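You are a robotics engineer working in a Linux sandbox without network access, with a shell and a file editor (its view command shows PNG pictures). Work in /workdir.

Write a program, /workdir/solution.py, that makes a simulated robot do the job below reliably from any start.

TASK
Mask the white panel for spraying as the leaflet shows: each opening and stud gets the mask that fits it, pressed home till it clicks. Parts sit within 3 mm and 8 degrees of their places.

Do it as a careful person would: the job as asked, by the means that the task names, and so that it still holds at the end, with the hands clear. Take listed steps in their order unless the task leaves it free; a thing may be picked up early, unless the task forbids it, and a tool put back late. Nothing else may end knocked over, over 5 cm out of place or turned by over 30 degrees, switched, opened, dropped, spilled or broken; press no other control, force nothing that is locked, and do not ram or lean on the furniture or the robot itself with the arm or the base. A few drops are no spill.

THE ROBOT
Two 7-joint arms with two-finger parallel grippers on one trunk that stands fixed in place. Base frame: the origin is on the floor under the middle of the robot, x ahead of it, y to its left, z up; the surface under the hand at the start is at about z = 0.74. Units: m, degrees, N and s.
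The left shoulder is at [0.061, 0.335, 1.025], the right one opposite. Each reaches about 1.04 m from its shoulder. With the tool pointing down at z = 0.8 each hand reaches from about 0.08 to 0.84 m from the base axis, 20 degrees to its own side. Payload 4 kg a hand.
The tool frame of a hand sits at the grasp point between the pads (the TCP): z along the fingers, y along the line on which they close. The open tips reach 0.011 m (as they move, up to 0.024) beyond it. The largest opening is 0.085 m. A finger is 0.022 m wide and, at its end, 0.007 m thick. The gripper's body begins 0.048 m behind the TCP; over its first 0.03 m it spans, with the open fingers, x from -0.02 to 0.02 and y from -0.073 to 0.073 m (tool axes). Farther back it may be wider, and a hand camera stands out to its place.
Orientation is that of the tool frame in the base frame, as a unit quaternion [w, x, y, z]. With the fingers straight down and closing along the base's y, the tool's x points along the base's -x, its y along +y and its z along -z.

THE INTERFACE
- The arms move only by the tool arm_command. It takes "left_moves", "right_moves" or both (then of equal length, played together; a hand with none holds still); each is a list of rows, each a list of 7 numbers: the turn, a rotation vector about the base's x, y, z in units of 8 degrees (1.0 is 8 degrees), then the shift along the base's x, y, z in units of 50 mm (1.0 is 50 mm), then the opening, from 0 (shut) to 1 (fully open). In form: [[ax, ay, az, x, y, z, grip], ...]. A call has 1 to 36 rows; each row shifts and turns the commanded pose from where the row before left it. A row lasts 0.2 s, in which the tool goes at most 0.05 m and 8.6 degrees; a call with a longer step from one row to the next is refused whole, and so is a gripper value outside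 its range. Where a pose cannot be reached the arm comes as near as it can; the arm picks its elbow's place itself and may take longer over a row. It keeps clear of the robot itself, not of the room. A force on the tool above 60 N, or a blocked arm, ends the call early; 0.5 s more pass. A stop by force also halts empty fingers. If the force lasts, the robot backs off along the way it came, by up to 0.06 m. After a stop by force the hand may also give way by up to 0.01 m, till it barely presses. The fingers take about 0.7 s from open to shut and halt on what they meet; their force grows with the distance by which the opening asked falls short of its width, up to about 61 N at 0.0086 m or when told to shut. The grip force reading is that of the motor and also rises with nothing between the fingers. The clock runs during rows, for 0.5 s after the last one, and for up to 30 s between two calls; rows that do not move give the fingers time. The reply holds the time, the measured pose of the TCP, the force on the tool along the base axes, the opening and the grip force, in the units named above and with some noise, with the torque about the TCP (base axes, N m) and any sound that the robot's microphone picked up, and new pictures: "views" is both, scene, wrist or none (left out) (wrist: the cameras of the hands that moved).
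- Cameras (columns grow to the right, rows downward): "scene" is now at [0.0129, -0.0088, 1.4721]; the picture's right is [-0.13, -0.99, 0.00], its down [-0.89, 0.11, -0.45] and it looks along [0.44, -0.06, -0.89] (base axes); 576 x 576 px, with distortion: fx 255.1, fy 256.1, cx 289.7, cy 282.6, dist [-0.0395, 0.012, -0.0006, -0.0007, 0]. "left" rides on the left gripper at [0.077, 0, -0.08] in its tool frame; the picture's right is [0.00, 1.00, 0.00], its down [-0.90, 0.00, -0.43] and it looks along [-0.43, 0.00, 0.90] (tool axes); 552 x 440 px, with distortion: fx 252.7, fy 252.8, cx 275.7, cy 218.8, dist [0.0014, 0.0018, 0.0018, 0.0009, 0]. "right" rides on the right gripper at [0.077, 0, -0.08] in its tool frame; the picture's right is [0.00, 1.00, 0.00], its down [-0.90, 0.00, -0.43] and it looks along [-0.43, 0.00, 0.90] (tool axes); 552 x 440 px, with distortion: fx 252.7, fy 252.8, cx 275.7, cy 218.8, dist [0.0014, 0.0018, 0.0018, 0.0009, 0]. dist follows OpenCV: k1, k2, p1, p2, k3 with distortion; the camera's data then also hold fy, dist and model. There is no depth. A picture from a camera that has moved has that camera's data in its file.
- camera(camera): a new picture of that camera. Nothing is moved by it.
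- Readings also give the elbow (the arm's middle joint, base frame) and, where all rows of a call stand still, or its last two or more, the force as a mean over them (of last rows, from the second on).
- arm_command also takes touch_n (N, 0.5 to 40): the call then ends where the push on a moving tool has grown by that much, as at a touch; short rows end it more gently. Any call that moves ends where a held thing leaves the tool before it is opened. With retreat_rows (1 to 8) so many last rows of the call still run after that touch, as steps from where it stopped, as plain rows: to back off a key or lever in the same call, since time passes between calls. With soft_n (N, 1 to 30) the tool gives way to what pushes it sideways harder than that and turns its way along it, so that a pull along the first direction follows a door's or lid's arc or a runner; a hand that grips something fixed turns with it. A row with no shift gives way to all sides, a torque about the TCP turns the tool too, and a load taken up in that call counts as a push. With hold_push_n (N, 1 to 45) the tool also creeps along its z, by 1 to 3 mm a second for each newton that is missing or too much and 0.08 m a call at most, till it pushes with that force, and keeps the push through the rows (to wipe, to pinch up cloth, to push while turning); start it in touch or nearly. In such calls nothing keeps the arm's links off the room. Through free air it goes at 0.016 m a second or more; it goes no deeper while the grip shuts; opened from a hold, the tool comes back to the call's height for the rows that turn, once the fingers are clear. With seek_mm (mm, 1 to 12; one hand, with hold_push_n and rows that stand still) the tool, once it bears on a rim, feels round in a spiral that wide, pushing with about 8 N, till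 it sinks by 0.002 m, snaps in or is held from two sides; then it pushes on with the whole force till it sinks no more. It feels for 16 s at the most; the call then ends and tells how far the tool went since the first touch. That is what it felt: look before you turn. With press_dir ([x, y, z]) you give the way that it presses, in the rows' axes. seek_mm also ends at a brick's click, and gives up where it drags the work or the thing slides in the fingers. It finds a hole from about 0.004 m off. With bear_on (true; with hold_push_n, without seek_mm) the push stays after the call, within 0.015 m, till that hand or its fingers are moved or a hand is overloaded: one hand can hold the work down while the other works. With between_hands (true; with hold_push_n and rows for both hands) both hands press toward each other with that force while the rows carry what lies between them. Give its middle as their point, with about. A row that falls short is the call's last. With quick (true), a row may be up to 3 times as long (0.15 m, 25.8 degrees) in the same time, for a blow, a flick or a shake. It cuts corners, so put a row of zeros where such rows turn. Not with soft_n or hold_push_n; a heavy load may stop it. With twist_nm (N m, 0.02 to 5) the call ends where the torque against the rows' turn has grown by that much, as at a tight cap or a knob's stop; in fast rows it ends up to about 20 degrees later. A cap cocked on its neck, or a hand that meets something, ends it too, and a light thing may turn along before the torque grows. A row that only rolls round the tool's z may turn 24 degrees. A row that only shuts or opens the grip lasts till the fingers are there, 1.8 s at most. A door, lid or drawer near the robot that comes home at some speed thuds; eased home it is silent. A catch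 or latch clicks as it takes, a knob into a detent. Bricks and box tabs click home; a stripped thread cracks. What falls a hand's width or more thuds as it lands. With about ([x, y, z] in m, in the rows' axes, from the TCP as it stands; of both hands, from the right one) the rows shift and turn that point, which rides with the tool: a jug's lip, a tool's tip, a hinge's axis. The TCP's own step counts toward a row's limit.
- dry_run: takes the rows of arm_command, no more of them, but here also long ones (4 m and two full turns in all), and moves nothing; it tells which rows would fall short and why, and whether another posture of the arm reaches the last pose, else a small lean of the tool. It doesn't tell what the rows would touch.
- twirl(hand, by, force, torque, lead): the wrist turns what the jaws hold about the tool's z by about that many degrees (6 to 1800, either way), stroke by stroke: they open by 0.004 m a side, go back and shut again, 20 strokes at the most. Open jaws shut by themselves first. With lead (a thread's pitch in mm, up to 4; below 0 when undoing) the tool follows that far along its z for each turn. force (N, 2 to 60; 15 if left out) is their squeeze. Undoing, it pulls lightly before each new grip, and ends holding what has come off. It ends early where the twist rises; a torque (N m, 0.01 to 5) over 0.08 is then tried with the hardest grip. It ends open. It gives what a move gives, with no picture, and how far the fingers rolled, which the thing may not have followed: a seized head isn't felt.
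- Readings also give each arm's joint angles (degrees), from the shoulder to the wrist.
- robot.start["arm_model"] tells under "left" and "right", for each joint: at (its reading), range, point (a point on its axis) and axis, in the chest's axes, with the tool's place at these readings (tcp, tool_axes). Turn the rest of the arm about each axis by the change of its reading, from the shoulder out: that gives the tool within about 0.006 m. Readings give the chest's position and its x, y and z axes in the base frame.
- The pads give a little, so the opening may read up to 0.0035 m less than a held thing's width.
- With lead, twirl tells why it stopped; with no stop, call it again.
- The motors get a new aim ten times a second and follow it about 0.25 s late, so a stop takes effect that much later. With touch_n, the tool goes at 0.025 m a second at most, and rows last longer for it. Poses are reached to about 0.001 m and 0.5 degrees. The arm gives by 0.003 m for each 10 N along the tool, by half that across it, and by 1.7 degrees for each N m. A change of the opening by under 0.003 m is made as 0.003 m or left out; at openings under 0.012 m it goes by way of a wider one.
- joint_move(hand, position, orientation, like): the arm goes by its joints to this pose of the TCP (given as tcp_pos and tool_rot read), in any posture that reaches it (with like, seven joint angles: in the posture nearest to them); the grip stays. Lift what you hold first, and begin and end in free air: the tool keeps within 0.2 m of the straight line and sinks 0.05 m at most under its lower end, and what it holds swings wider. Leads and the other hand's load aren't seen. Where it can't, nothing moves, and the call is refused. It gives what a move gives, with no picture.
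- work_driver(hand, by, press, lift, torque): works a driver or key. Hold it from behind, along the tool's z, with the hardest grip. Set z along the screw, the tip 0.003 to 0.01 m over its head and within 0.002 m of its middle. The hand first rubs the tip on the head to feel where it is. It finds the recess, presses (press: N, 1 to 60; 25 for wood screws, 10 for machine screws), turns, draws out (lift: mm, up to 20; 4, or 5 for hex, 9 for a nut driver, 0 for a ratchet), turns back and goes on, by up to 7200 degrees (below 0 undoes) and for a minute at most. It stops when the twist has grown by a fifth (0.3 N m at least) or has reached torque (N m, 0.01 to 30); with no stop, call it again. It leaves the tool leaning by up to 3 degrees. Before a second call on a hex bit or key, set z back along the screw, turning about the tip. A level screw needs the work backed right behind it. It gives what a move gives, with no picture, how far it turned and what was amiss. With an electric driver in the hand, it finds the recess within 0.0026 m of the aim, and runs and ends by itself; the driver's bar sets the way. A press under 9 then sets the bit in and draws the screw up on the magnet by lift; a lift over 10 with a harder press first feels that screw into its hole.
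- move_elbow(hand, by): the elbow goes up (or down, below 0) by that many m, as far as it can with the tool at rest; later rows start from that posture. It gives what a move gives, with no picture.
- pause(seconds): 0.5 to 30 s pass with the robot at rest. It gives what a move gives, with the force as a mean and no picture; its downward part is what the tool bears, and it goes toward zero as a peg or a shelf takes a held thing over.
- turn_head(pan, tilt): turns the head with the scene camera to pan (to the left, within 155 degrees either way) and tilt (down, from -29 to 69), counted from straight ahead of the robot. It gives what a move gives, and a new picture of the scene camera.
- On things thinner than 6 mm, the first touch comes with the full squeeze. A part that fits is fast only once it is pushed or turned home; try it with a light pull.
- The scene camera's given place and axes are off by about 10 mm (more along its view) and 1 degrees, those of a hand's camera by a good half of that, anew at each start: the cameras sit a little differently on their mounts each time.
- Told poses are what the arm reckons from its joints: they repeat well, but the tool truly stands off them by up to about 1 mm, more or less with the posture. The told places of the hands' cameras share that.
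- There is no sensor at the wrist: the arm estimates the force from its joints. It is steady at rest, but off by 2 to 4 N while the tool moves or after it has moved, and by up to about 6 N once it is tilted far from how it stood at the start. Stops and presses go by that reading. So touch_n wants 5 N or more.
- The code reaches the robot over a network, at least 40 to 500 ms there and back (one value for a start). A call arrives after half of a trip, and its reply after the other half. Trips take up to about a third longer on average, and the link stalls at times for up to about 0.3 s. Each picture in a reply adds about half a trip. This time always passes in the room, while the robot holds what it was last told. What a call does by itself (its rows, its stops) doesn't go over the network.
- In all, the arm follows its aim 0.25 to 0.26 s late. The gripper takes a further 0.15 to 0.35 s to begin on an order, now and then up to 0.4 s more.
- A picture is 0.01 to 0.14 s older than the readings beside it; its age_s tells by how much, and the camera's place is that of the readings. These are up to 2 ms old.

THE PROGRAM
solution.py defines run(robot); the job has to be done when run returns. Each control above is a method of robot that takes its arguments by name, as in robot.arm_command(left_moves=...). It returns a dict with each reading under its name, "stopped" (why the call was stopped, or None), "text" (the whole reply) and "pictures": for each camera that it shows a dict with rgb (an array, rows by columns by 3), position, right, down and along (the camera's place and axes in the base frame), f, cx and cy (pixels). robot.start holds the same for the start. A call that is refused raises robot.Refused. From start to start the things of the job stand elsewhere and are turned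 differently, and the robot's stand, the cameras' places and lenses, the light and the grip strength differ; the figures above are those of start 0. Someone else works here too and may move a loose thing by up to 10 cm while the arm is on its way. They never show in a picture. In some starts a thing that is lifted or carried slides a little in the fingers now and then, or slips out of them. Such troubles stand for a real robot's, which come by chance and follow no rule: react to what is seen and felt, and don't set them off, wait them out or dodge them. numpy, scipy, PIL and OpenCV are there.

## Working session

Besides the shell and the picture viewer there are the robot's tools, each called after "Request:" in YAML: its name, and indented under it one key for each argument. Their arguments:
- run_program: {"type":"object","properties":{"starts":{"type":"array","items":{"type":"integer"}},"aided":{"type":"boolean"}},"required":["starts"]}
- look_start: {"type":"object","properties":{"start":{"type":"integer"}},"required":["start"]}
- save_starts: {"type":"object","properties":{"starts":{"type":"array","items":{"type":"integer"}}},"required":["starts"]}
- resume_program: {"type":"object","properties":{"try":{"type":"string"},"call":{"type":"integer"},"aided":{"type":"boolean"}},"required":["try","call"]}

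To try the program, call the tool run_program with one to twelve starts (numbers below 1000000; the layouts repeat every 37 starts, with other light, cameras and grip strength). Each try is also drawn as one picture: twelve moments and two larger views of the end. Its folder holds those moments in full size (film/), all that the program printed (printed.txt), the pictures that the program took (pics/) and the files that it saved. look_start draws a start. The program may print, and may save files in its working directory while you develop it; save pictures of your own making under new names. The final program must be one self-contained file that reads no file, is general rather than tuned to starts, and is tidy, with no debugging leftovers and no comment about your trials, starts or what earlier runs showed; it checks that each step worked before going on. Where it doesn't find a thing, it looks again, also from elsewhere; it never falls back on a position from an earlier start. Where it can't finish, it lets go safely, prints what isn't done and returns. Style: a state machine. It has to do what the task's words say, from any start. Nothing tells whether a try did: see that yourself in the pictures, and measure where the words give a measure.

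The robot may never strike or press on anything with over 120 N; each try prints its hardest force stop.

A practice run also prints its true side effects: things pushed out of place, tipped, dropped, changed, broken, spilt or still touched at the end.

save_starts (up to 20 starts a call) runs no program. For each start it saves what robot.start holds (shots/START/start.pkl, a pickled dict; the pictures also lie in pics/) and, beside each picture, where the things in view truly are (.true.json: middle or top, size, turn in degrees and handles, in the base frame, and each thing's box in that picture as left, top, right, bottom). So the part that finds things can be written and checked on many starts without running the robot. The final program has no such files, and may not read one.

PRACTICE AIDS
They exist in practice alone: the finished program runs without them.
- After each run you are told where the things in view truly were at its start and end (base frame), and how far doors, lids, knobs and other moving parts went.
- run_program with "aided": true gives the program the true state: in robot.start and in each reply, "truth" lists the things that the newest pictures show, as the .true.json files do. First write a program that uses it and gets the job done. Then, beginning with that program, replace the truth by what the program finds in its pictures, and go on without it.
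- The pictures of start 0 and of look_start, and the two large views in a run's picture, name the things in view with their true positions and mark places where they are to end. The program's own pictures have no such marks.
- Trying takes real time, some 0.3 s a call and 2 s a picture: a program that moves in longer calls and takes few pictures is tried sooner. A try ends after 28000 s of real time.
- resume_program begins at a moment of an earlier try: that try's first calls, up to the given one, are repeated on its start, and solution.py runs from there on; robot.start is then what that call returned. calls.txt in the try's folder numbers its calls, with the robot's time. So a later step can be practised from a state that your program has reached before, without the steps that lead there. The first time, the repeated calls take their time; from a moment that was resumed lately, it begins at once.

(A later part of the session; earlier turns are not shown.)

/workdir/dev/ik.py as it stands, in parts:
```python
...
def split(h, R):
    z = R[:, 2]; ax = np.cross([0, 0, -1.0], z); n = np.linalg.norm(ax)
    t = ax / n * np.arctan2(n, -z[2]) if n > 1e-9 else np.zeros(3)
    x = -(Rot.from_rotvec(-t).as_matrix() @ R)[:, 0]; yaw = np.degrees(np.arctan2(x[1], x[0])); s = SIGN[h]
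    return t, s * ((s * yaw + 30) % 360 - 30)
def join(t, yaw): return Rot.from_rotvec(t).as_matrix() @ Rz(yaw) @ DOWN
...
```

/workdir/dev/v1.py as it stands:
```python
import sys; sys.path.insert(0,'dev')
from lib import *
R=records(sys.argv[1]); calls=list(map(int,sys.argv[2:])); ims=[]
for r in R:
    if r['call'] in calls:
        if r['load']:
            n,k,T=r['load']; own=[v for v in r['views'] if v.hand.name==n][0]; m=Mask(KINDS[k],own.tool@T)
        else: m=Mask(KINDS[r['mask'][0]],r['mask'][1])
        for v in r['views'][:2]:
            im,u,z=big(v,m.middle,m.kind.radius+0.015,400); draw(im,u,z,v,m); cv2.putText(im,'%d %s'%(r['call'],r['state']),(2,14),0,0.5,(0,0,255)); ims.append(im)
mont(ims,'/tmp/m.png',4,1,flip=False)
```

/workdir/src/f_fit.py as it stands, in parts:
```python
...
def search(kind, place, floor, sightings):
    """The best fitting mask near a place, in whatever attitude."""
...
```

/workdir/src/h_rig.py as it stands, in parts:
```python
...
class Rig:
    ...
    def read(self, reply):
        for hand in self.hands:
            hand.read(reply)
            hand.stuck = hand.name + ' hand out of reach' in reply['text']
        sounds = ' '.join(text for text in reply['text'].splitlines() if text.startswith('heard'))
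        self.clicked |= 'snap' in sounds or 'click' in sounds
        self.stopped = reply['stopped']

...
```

Request:
run_program:
  starts: [7,14]
  aided: true

```text
start 7: the program ran to its end; ended at 1136 s after 545 calls; force stops 0; side effects: none; picture: runs/019_start7/film.png
truly, at the start (base frame, m): window mask middle [0.722, 0.318, 0.755], turned 78.0 degrees; slot mask middle [0.659, 0.302, 0.748], turned 51.0 degrees; slot mask middle [0.707, 0.156, 0.748], turned 20.0 degrees; large masking plug middle [0.465, 0.018, 0.757], turned -179.0 degrees; medium masking plug middle [0.537, -0.032, 0.749], turned 115.0 degrees; medium masking plug middle [0.465, -0.144, 0.749], turned -106.0 degrees; masking cap middle [0.61, -0.317, 0.746], turned 106.0 degrees; masking cap middle [0.716, 0.041, 0.746], turned -65.0 degrees; masking cap middle [0.435, -0.235, 0.746], turned -167.0 degrees; small masking plug middle [0.525, 0.027, 0.747], turned -160.0 degrees; small masking plug middle [0.479, 0.243, 0.747], turned 17.0 degrees; small masking plug middle [0.593, 0.332, 0.747], turned 96.0 degrees; small masking plug middle [0.433, 0.242, 0.747], turned 124.0 degrees; retaining ring middle [0.54, -0.41, 0.748], turned 90.0 degrees; clogged nozzle middle [0.65, -0.437, 0.762], turned 90.0 degrees; sample cover middle [0.535, 0.46, 0.755], turned 0.0 degrees
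truly, at the end (base frame, m): window mask middle [0.661, 0.03, 0.79], turned 90.0 degrees; slot mask middle [0.625, -0.082, 0.79], turned -90.0 degrees; slot mask middle [0.625, 0.082, 0.79], turned 90.0 degrees; large masking plug middle [0.661, -0.044, 0.79], turned -134.0 degrees; medium masking plug middle [0.589, 0.052, 0.79], turned 138.0 degrees; medium masking plug middle [0.595, 0.012, 0.79], turned -135.0 degrees; masking cap middle [0.617, -0.038, 0.794], turned -150.0 degrees; masking cap middle [0.579, -0.058, 0.794], turned -147.0 degrees; masking cap middle [0.579, -0.024, 0.794], turned -169.0 degrees; small masking plug middle [0.673, 0.094, 0.79], turned 58.0 degrees; small masking plug middle [0.673, -0.094, 0.79], turned 148.0 degrees; small masking plug middle [0.577, 0.094, 0.79], turned 147.0 degrees; small masking plug middle [0.577, -0.094, 0.79], turned 143.0 degrees; sample cover middle [0.535, 0.46, 0.755], turned 0.0 degrees; retaining ring middle [0.54, -0.41, 0.748], turned 90.0 degrees; brown mailer right inner wall middle [0.415, 0.543, 0.741], turned to 0.0 degrees (shut 90.0, open 0.0)
truly, parts that move: brown mailer right inner wall turns from 90 (shut) to 0 (open) degrees: 0 at the start, 0 to 0 on the way, 0 at the end; brown mailer right wall top turns from 90 (shut) to 0 (open) degrees: 0 at the start, 0 to 0 on the way, 0 at the end; brown mailer right outer wall turns from 90 (shut) to 0 (open) degrees: -0 at the start, -0 to -0 on the way, -0 at the end
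[-1.3  0.2 -0.3 -2.   3.4 -0.7]
    fit 0.93 d [-0.4  0.7  0.1] 0.1deg terr [-0.3 -0.9 -0.9] -1
    press 8:1.6[0.2,0.1] 9(-3,-1) o12.5 | 22:0.6[-0.5,0.3] 24(-7,-2) o12.5* | 3:0.6[-0.3,0.3] 4(-3,-0) o12.5*
    fit 0.90 d [0.2 0.  0. ] 0.1deg terr [-0.4 -0.8 -1.7] 0
[438 914s] PICK red [-31 331   8] tilt 92 left cost 1.4 lean 2 pitch 90 w 14 gap 4.0 
    reg 46 [-0.1  0.4  0.   0.6 -1.  -0.1]
    fit 0.90 d [ 0. -0.  0.] 0.3deg terr [ 0.4 -1.5 -0.2] -0
[447 935s] HAND_OVER left open 13.4 pitch 90
    fit 0.80 d [ 1.  -0.8  0.4] 1.9deg terr [ 1.2 -1.2 -0.9] 0
    fit 0.79 d [ 1.  -0.4  0.5] 3.5deg terr [ 1.3 -0.8 -0.8] 2
[458 956s] SEAT right open 12.2 pitch 0
    reg 146 [-0.1 -0.3  0.1 -1.1  1.5 -0.3]
    reg 137 [-0.1  0.6 -0.2 -1.   0.7  1. ]
    fit 0.94 d [-1.4 -0.1 -0.7] 1.2deg terr [-0.8 -0.4 -0.5] 0
    press 8:1.7[-0.3,0.2] 9(-3,-1) o12.5 | 22:0.6[-0.5,-0.0] 24(-5,-2) o12.5* | 3:0.5[-0.3,0.1] 4(-4,0) o12.5*
    fit 0.92 d [-0.1 -0.3 -0.3] 0.1deg terr [-0.5 -1.  -2.1] 0
[473 982s] PICK red [-191  242    8] tilt 92 left cost 1.4 lean 2 pitch 90 w 14 gap 4.0 
    reg 34 [-0.3  0.5  0.4  0.4 -2.  -1.1]
    fit 0.89 d [-0.2 -0.5  0. ] 0.5deg terr [ 0.3 -0.8 -0.2] -0
[480 997s] HAND_OVER left open 13.4 pitch 90
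    fit 0.78 d [ 1.1 -1.3  0.5] 1.6deg terr [-0.1 -1.1 -1.3] 1
    fit 0.78 d [ 1.1 -0.5  0.8] 4.2deg terr [-0.1 -0.2 -1. ] 4
[488 1012s] SEAT right open 12.2 pitch 0
    reg 96 [ 0.1 -0.3 -0.2 -0.9  0.2 -0.4]
    reg 120 [-0.1  0.3 -0.5 -2.   0.5  0.2]
    fit 0.94 d [-0.6  0.5 -0.9] 1.3deg terr [-1.2 -0.7 -0.3] 0
    press 8:1.6[0.4,0.0] 9(-3,-1) o12.5 | 22:0.5[-0.3,0.3] 25(-5,-1) o12.5* | 3:0.4[-0.1,0.3] 4(-3,-1) o12.5*
    fit 0.91 d [-0.1 -0.  -0.2] 0.2deg terr [-0.6 -0.7 -2. ] 0
[503 1038s] PICK red [-100   27    8] tilt 92 right cost 4.3 lean 32 pitch 60 w 14 gap 4.0 
    reg 108 [ 2.6  0.1 -0.2  3.   0.2 -0.1]
    fit 0.90 d [-0.4 -0.3  0.1] 0.4deg terr [-0.5 -1.2 -0.2] -0
[511 1054s] HAND_OVER right open 13.4 pitch 60
    JOINT_MOVE right
    fit 0.92 d [ 1.3  3.1 -0.6] 0.8deg terr [ 0.1  2.6 -0.9] -1
[523 1085s] SEAT left open 12.2 pitch 20
    reg 107 [-0.  -0.7 -0.3 -2.6 -1.  -1.8]
    reg 144 [ 2.4 -0.7 -0.   0.1  0.5  0.2]
    fit 0.91 d [ 3.8  1.  -3.3] 1.7deg terr [-0.2 -0.3 -1. ] 1
    press 8:1.1[0.6,-0.3] 8(-2,2) o12.5 | 22:-0.2[0.1,-0.0] 23(-5,3) o12.5* | 3:-0.1[0.3,-0.0] 4(0,1) o12.5*
    fit 0.93 d [0.1 0.  0.1] 0.1deg terr [-0.3 -0.8 -1.7] 0
[538 1117s] INSPECT 
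[544 1132s] FINISH 
END calls 545 sim 1136 real 1151 seated 13

start 14: the program ran to its end; ended at 1173 s after 493 calls; force stops 0; side effects: none; picture: runs/019_start14/film.png
truly, at the start (base frame, m): window mask middle [0.67, 0.125, 0.762], turned -90.0 degrees; slot mask middle [0.495, -0.002, 0.748], turned 116.0 degrees; slot mask middle [0.443, -0.007, 0.748], turned -94.0 degrees; large masking plug middle [0.724, -0.43, 0.757], turned -179.0 degrees; medium masking plug middle [0.706, -0.262, 0.749], turned 178.0 degrees; medium masking plug middle [0.45, -0.219, 0.749], turned -134.0 degrees; masking cap middle [0.62, -0.299, 0.755], turned -3.0 degrees; masking cap middle [0.502, -0.152, 0.746], turned 15.0 degrees; masking cap middle [0.474, -0.265, 0.746], turned -74.0 degrees; small masking plug middle [0.453, 0.153, 0.747], turned -37.0 degrees; small masking plug middle [0.528, -0.131, 0.747], turned -150.0 degrees; small masking plug middle [0.464, 0.231, 0.747], turned -64.0 degrees; small masking plug middle [0.514, -0.208, 0.747], turned 2.0 degrees; retaining ring middle [0.54, -0.51, 0.748], turned 90.0 degrees; clogged nozzle middle [0.65, -0.537, 0.762], turned 90.0 degrees; air cap middle [0.54, -0.59, 0.758], turned -90.0 degrees
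truly, at the end (base frame, m): window mask middle [0.661, -0.07, 0.79], turned -89.0 degrees; slot mask middle [0.625, -0.182, 0.79], turned -90.0 degrees; slot mask middle [0.625, -0.018, 0.79], turned 91.0 degrees; large masking plug middle [0.661, -0.144, 0.79], turned -15.0 degrees; medium masking plug middle [0.595, -0.088, 0.79], turned -150.0 degrees; medium masking plug middle [0.589, -0.048, 0.79], turned 131.0 degrees; masking cap middle [0.579, -0.158, 0.794], turned 107.0 degrees; masking cap middle [0.579, -0.124, 0.794], turned 43.0 degrees; masking cap middle [0.617, -0.138, 0.794], turned -8.0 degrees; small masking plug middle [0.577, -0.006, 0.79], turned -29.0 degrees; small masking plug middle [0.577, -0.194, 0.79], turned 162.0 degrees; small masking plug middle [0.673, -0.194, 0.79], turned -27.0 degrees; small masking plug middle [0.673, -0.006, 0.79], turned -149.0 degrees; brown mailer right inner wall middle [0.415, 0.443, 0.741], turned to 0.0 degrees (shut 90.0, open 0.0); brown mailer right wall top middle [0.415, 0.475, 0.741], turned to 0.0 degrees (shut 90.0, open 0.0); brown mailer right outer wall middle [0.415, 0.508, 0.741], turned to -0.0 degrees (shut 90.0, open 0.0)
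truly, parts that move: brown mailer right inner wall turns from 90 (shut) to 0 (open) degrees: 0 at the start, 0 to 0 on the way, 0 at the end; brown mailer right wall top turns from 90 (shut) to 0 (open) degrees: 0 at the start, 0 to 0 on the way, 0 at the end; brown mailer right outer wall turns from 90 (shut) to 0 (open) degrees: -0 at the start, -0 to -0 on the way, -0 at the end; brown mailer right front ear turns from 90 (shut) to 0 (open) degrees: -0 at the start, -0 to -0 on the way, -0 at the end
  7] tilt 92 left cost 1.4 lean 2 pitch 90 w 14 gap 4.0 
    reg 28 [-0.8  0.6 -0.2  0.1 -2.9 -2.3]
    fit 0.91 d [-0.4 -0.1 -0. ] 0.1deg terr [-0.3 -0.2 -0.2] -0
[384 923s] HAND_OVER left open 13.6 pitch 90
    fit 0.92 d [ 0.4 -0.2 -0.1] 2.4deg terr [ 0.1 -0.7 -0.7] -2
[392 942s] SEAT right open 12.1 pitch 0
    reg 123 [ 0.3 -0.3 -1.1 -2.4 -0.9  0.8]
    reg 135 [ 0.1 -0.3  0.1 -1.6  2.2  1.3]
    fit 0.92 d [ 1.  -1.1 -0.3] 2.2deg terr [-0.4 -1.4 -0.7] 0
    press 8:1.1[0.1,-0.6] 8(-3,-4) o12.4 | 22:0.1[-0.4,-0.9] 25(-6,-7) o12.4* | 3:0.1[-0.3,-0.9] 4(-3,-4) o12.4*
    fit 0.92 d [ 0.  -0.3 -0.3] 0.0deg terr [-0.3 -0.3 -1.4] 0
[407 973s] PICK red [-112 -109    7] tilt 92 right cost 1.6 lean 2 pitch 90 w 14 gap 4.0 
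    reg 73 [-0.4 -1.  -1.2 -2.4  0.   1.5]
    fit 0.89 d [ 0.1  0.2 -0. ] 0.6deg terr [-1.3 -0.4 -0.2] -0
[415 991s] HAND_OVER right open 13.6 pitch 90
    fit 0.82 d [-1.5 -0.8  1.1] 1.0deg terr [-2.   0.1  0.7] 0
    fit 0.81 d [-1.3 -1.5  1.6] 6.4deg terr [-1.7 -0.7  1.2] 6
[424 1012s] SEAT left open 12.1 pitch 10
    reg 104 [ 0.5 -0.8 -0.5 -3.9 -0.1 -1.2]
    reg 166 [ 0.8 -2.4 -0.5 -4.3 -0.1 -0.1]
    fit 0.90 d [ 1.3  0.4 -1.3] 0.4deg terr [ 0.6  0.4 -1.3] 0
    fit 0.90 d [ 0.8  0.1 -0.8] 1.4deg terr [ 0.1  0.2 -0.7] 2
    press 8:0.2[0.6,0.3] 9(0,2) o12.4 | 22:-0.9[0.6,0.6] 24(-1,3) o12.4* | 3:-0.9[0.8,0.6] 4(3,2) o12.4*
    fit 0.87 d [ 0.3  0.1 -0.5] 0.4deg terr [-0.  -0.  -1.6] 0
[440 1050s] PICK red [-97 -31   7] tilt 92 right cost 0.8 lean 0 pitch 92 w 14 gap 4.0 MOVE 
    reg 70 [ 1.2 -1.7  0.1 -2.1  3.9  1.8]
    fit 0.89 d [ 0.7 -0.2  0. ] 0.2deg terr [ 0.5 -0.1 -0.2] -0
[449 1074s] SET_DOWN right open 13.3 pitch 92
[453 1086s] PICK red [-130   90    7] tilt 92 left cost 1.4 lean 2 pitch 90 w 14 gap 4.0 
    reg 78 [ 0.1 -1.2 -0.3 -1.4  2.9 -0.1]
    fit 0.92 d [-1.6 -0.1 -0. ] 1.7deg terr [-1.1 -0.5 -0.2] -0
[462 1105s] HAND_OVER left open 13.6 pitch 90
    fit 0.80 d [ 1.5 -1.2 -0.3] 1.7deg terr [ 1.2 -2.   0.6] 1
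    fit 0.81 d [ 1.5 -0.8 -0.3] 2.1deg terr [ 1.2 -1.6  0.7] 1
[473 1130s] SEAT right open 11.6 pitch 0
    reg 89 [-0.6 -0.7 -0.5 -3.7  1.3 -0.1]
    reg 125 [ 0.7  0.3 -0.4 -1.2  0.6  1.4]
    fit 0.91 d [-1.3 -0.7 -3. ] 0.9deg terr [-1.  -1.5 -1.3] 1
    press 8:0.8[0.0,-0.3] 8(-0,-4) o12.4 | 22:-0.0[-0.6,-0.7] 23(-5,-4) o12.4* | 3:-0.0[-0.4,-0.8] 3(-2,-3) o12.4*
    fit 0.92 d [-0.1  0.1 -0.5] 0.1deg terr [-0.7  0.1 -1.6] 0
[488 1160s] INSPECT 
[492 1169s] FINISH 
END calls 493 sim 1173 real 1148 seated 13
```

```bash
cd /workdir; cat > dev/odd.py <<'EOF'
"""prints what is unusual in runs"""
import sys, glob, re
for run in sys.argv[1:]:
    for d in sorted(glob.glob(f'/workdir/runs/{run}*')):
        L = open(d + '/printed.txt').read().splitlines(); print('==', d.split('/')[-1], L[-1]); head = ''; shown = False; prev = ''; forces = []
        for l in L[:-1]:
            if l.startswith('['):
                st = l.split()[2]; odd = st == prev or st in ('RECOVER', 'PRESS', 'GIVE_UP', 'SURVEY') ; prev = st; head = l; shown = False
                if odd: print(l[:150]); shown = True
                continue
            if l.startswith('    press'):
                m = re.search(r'(\d+):\S+ \S+ o[\d.]+\*', l); forces.append(m.group(1) if m else '-')
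                odd = not m or 'S8' in l or m.group(1) == '3' or float(re.findall(r'\| 3:(-?[\d.]+)', l)[0]) < -2.5
            elif l.startswith('    fit'): odd = False
            elif l.startswith('    reg'): odd = False
            elif l.startswith('    hollow'): odd = float(l.split()[1]) < 0
            elif l.startswith('    stopped'): odd = not ('SET_DOWN' in head and 'changed by as much' in l)
            else: odd = True
            if odd:
                if not shown: print(head[:150]); shown = True
                print(l[:200])
        print('forces', ' '.join(forces), '| moves', sum('SET_DOWN' in l for l in L))
EOF
python3 dev/odd.py 019
```

```text
== 019_start14 END calls 493 sim 1173 real 1148 seated 13
[0 0s] LOCATE 
    found b0.97 p0.88 p0.91 g0.93 b0.86 b0.88 y0.84 y0.87 y0.74 r0.86 r0.86 r0.84 r0.88 panel [ 624.5 -100. ]
[28 57s] SEAT left open 30.4 pitch 10
    text: the left tool went since the first touch: [0.0009, 0.0003, -0.0008]
    press 8:4.8[1.1,-0.1] 8(-1,0) o32.0 | S8:-1.5[2.9,0.8] 8(-2,1) o32.0 | 22:-1.8[2.7,0.8] 24(-5,2) o32.0 | 34:-3.0[2.7,0.6] 37(-7,4) o32.5* | 3:-3.0[3.0,0.5] 3(-2,1) o32.5*
[52 138s] HAND_OVER right open 29.6 pitch 100
    stopped: stopped in row 7 (left hand): the force on the tool changed by as much as was asked; the commanded pose now lies on the row's line, as far along as th
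hand over: the fingers met something on their way in
[59 153s] RECOVER right open 29.6 pitch 99
[86 203s] PICK purple [-130   98    8] tilt 96 left cost 1.7 lean 4 pitch 100 w 31 gap 4.0 
    JOINT_MOVE right
[111 276s] SEAT right open 11.2 pitch 0
[158 378s] HAND_OVER right open 19.6 pitch 110
    JOINT_MOVE left
[170 416s] SEAT left open 12.1 pitch 0
    press 8:0.5[0.5,-0.1] 8(-1,2) o12.4 | 22:0.2[0.6,0.0] 23(-3,4) o12.4 | 34:-3.1[0.1,0.3] 35(-5,6) o12.4* | 3:-3.2[0.5,0.2] 3(-1,3) o12.4*
[201 494s] HAND_OVER right open 20.1 pitch 90
[236 576s] HAND_OVER right open 9.5 pitch 90
    hollow -1.97
[245 605s] PICK yellow [-130   90    7] tilt 90 left cost 1.3 lean 0 pitch 90 w 13 gap 4.0 hollow 0.22
    hollow -2.00
[247 610s] PICK yellow [-127   94    7] tilt 90 left cost 1.3 lean 0 pitch 90 w 13 gap 4.0 hollow 1.78
[288 707s] HAND_OVER right open 10.0 pitch 90
    hollow -0.53
forces 34 34 22 22 34 22 22 22 22 22 22 22 22 | moves 2
== 019_start7 END calls 545 sim 1136 real 1151 seated 13
[0 0s] LOCATE 
    found b0.94 p0.90 p0.91 g0.93 b0.90 b0.89 y0.89 y0.91 y0.90 r0.85 r0.87 r0.87 r0.85 panel [624.5  -0.8]
[189 388s] PICK blue [-87 -32  10] tilt 100 left cost 1.8 lean 0 pitch 100 w 35 gap 4.0 MOVE 
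    JOINT_MOVE right
[249 526s] SEAT left open 9.9 pitch 0
    stopped: stopped in row 9 (left hand): it sank and bears again, or is held from two sides; the commanded pose is now the measured one
    press 8:13.3[1.1,-0.8] 8(-1,1) o9.9 | S8:1.2[-1.4,-10.5] 1(-0,2) o9.9 | 22:1.0[-1.6,-10.6] 24(-3,4) o9.3 | 34:0.9[-1.8,-10.6] 37(-5,5) o9.3 | 45:1.0[-2.2,-10.9] 48(-7,5) o9.3 | 3:1.2[-1.3,-10.9] 4
[266 569s] PRESS 
    press 8:-5.0[0.1,0.9] 3(0,3) o0.0 | 22:-5.1[0.1,1.1] 23(-5,6) o0.0 | 34:-5.2[0.0,1.2] 35(-6,7) o0.0 | 45:-5.3[0.1,1.2] 48(-8,9) o0.0 | 3:-5.0[0.5,0.7] 3(-1,2) o0.0
press: the cap doesn't click home
[277 591s] RECOVER 
[279 594s] SURVEY 
    JOINT_MOVE left
    found y0.89 y0.91 y0.88 r0.86 r0.86 r0.87 r0.86 panel [624.5  -0.8]
[343 721s] SEAT left open 10.2 pitch 0
    press 8:2.8[0.4,0.6] -2(2,2) o12.5 | 22:1.1[0.4,0.5] 22(0,4) o12.5 | 34:-6.7[0.1,0.6] 31(-1,4) o12.5* | 3:-7.1[0.3,0.5] 1(6,-1) o12.5*
[420 870s] SEAT right open 12.2 pitch 0
    text: left hand out of reach, approached as far as the arm can: row 2 (row 2: the arm would meet the other arm; short by 0.016 m and 0.0 degrees)
[511 1054s] HAND_OVER right open 13.4 pitch 60
    JOINT_MOVE right
forces 34 34 22 22 22 22 - - 22 34 34 22 22 22 22 | moves 4
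```

View /workdir/runs/019_start14/film.png

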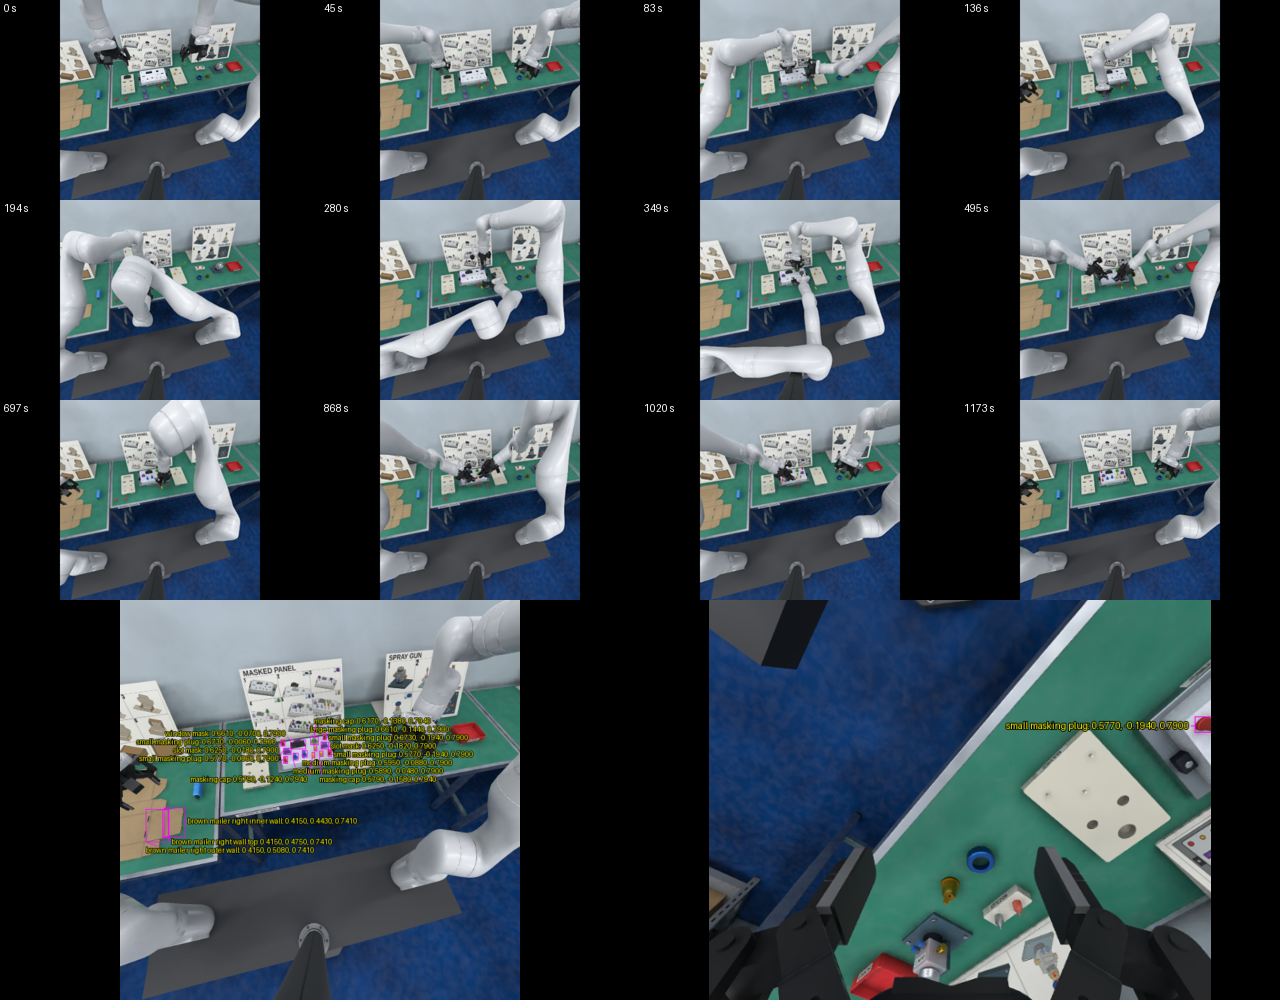

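```bash
cd /workdir; awk '/^\[2[23][0-9] /,/^\[266 /' runs/019_start7/printed.txt | cut -c1-150; echo; awk '/^\[19 /,/^\[7[0-9] /' runs/019_start14/printed.txt | cut -c1-150; python3 dev/v1.py 019_start14 28 52; cp /tmp/m.png /tmp/m1.png;  python3 dev/v1.py 019_start7 249 $(grep -B12 "^\[249 " runs/019_start7/printed.txt | grep -o "^\[[0-9]* " | tr -d '[' | tail -2 | head -1); python3 -c "
import cv2,numpy as np
cv2.imwrite('/tmp/m.png',np.vstack([cv2.imread('/tmp/m1.png'),cv2.imread('/tmp/m.png')]))"
```

```text
[234 494s] PICK yellow [ -15 -317    7] tilt 90 right cost 1.3 lean 0 pitch 90 w 13 gap 4.0 hollow 0.52
    reg 60 [ 2.5 -0.4 -1.1  3.1  1.7  1.8]
    fit 0.94 d [ 0.2 -0.1  0. ] 0.3deg terr [-0.1 -0.7  0.2] -0
    hollow 1.35
[241 512s] HAND_OVER right open 9.6 pitch 90
    fit 0.85 d [ 0.  -2.2 -0.5] 0.4deg terr [-0.3 -1.2 -0.1] -1
    fit 0.85 d [ 0.  -2.2 -0.8] 4.7deg terr [-0.3 -1.2 -0.4] -5
    hollow 0.00
[249 526s] SEAT left open 9.9 pitch 0
    reg 146 [-0.1 -0.3  0.1 -0.1  0.1 -0.8]
    reg 148 [ 1.1  1.  -1.3 -0.4  4.  -0.2]
    fit 0.92 d [ 0.4 -0.4 -0.5] 2.3deg terr [-0.2 -0.2 -1.8] 2
    stopped: stopped in row 9 (left hand): it sank and bears again, or is held from two sides; the commanded pose is now the measured one
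    press 8:13.3[1.1,-0.8] 8(-1,1) o9.9 | S8:1.2[-1.4,-10.5] 1(-0,2) o9.9 | 22:1.0[-1.6,-10.6] 24(-3,4) o9.3 | 34:0.9[-1.8,-10.6] 37(-5,5) o9.3 | 45:1
[266 569s] PRESS 
```

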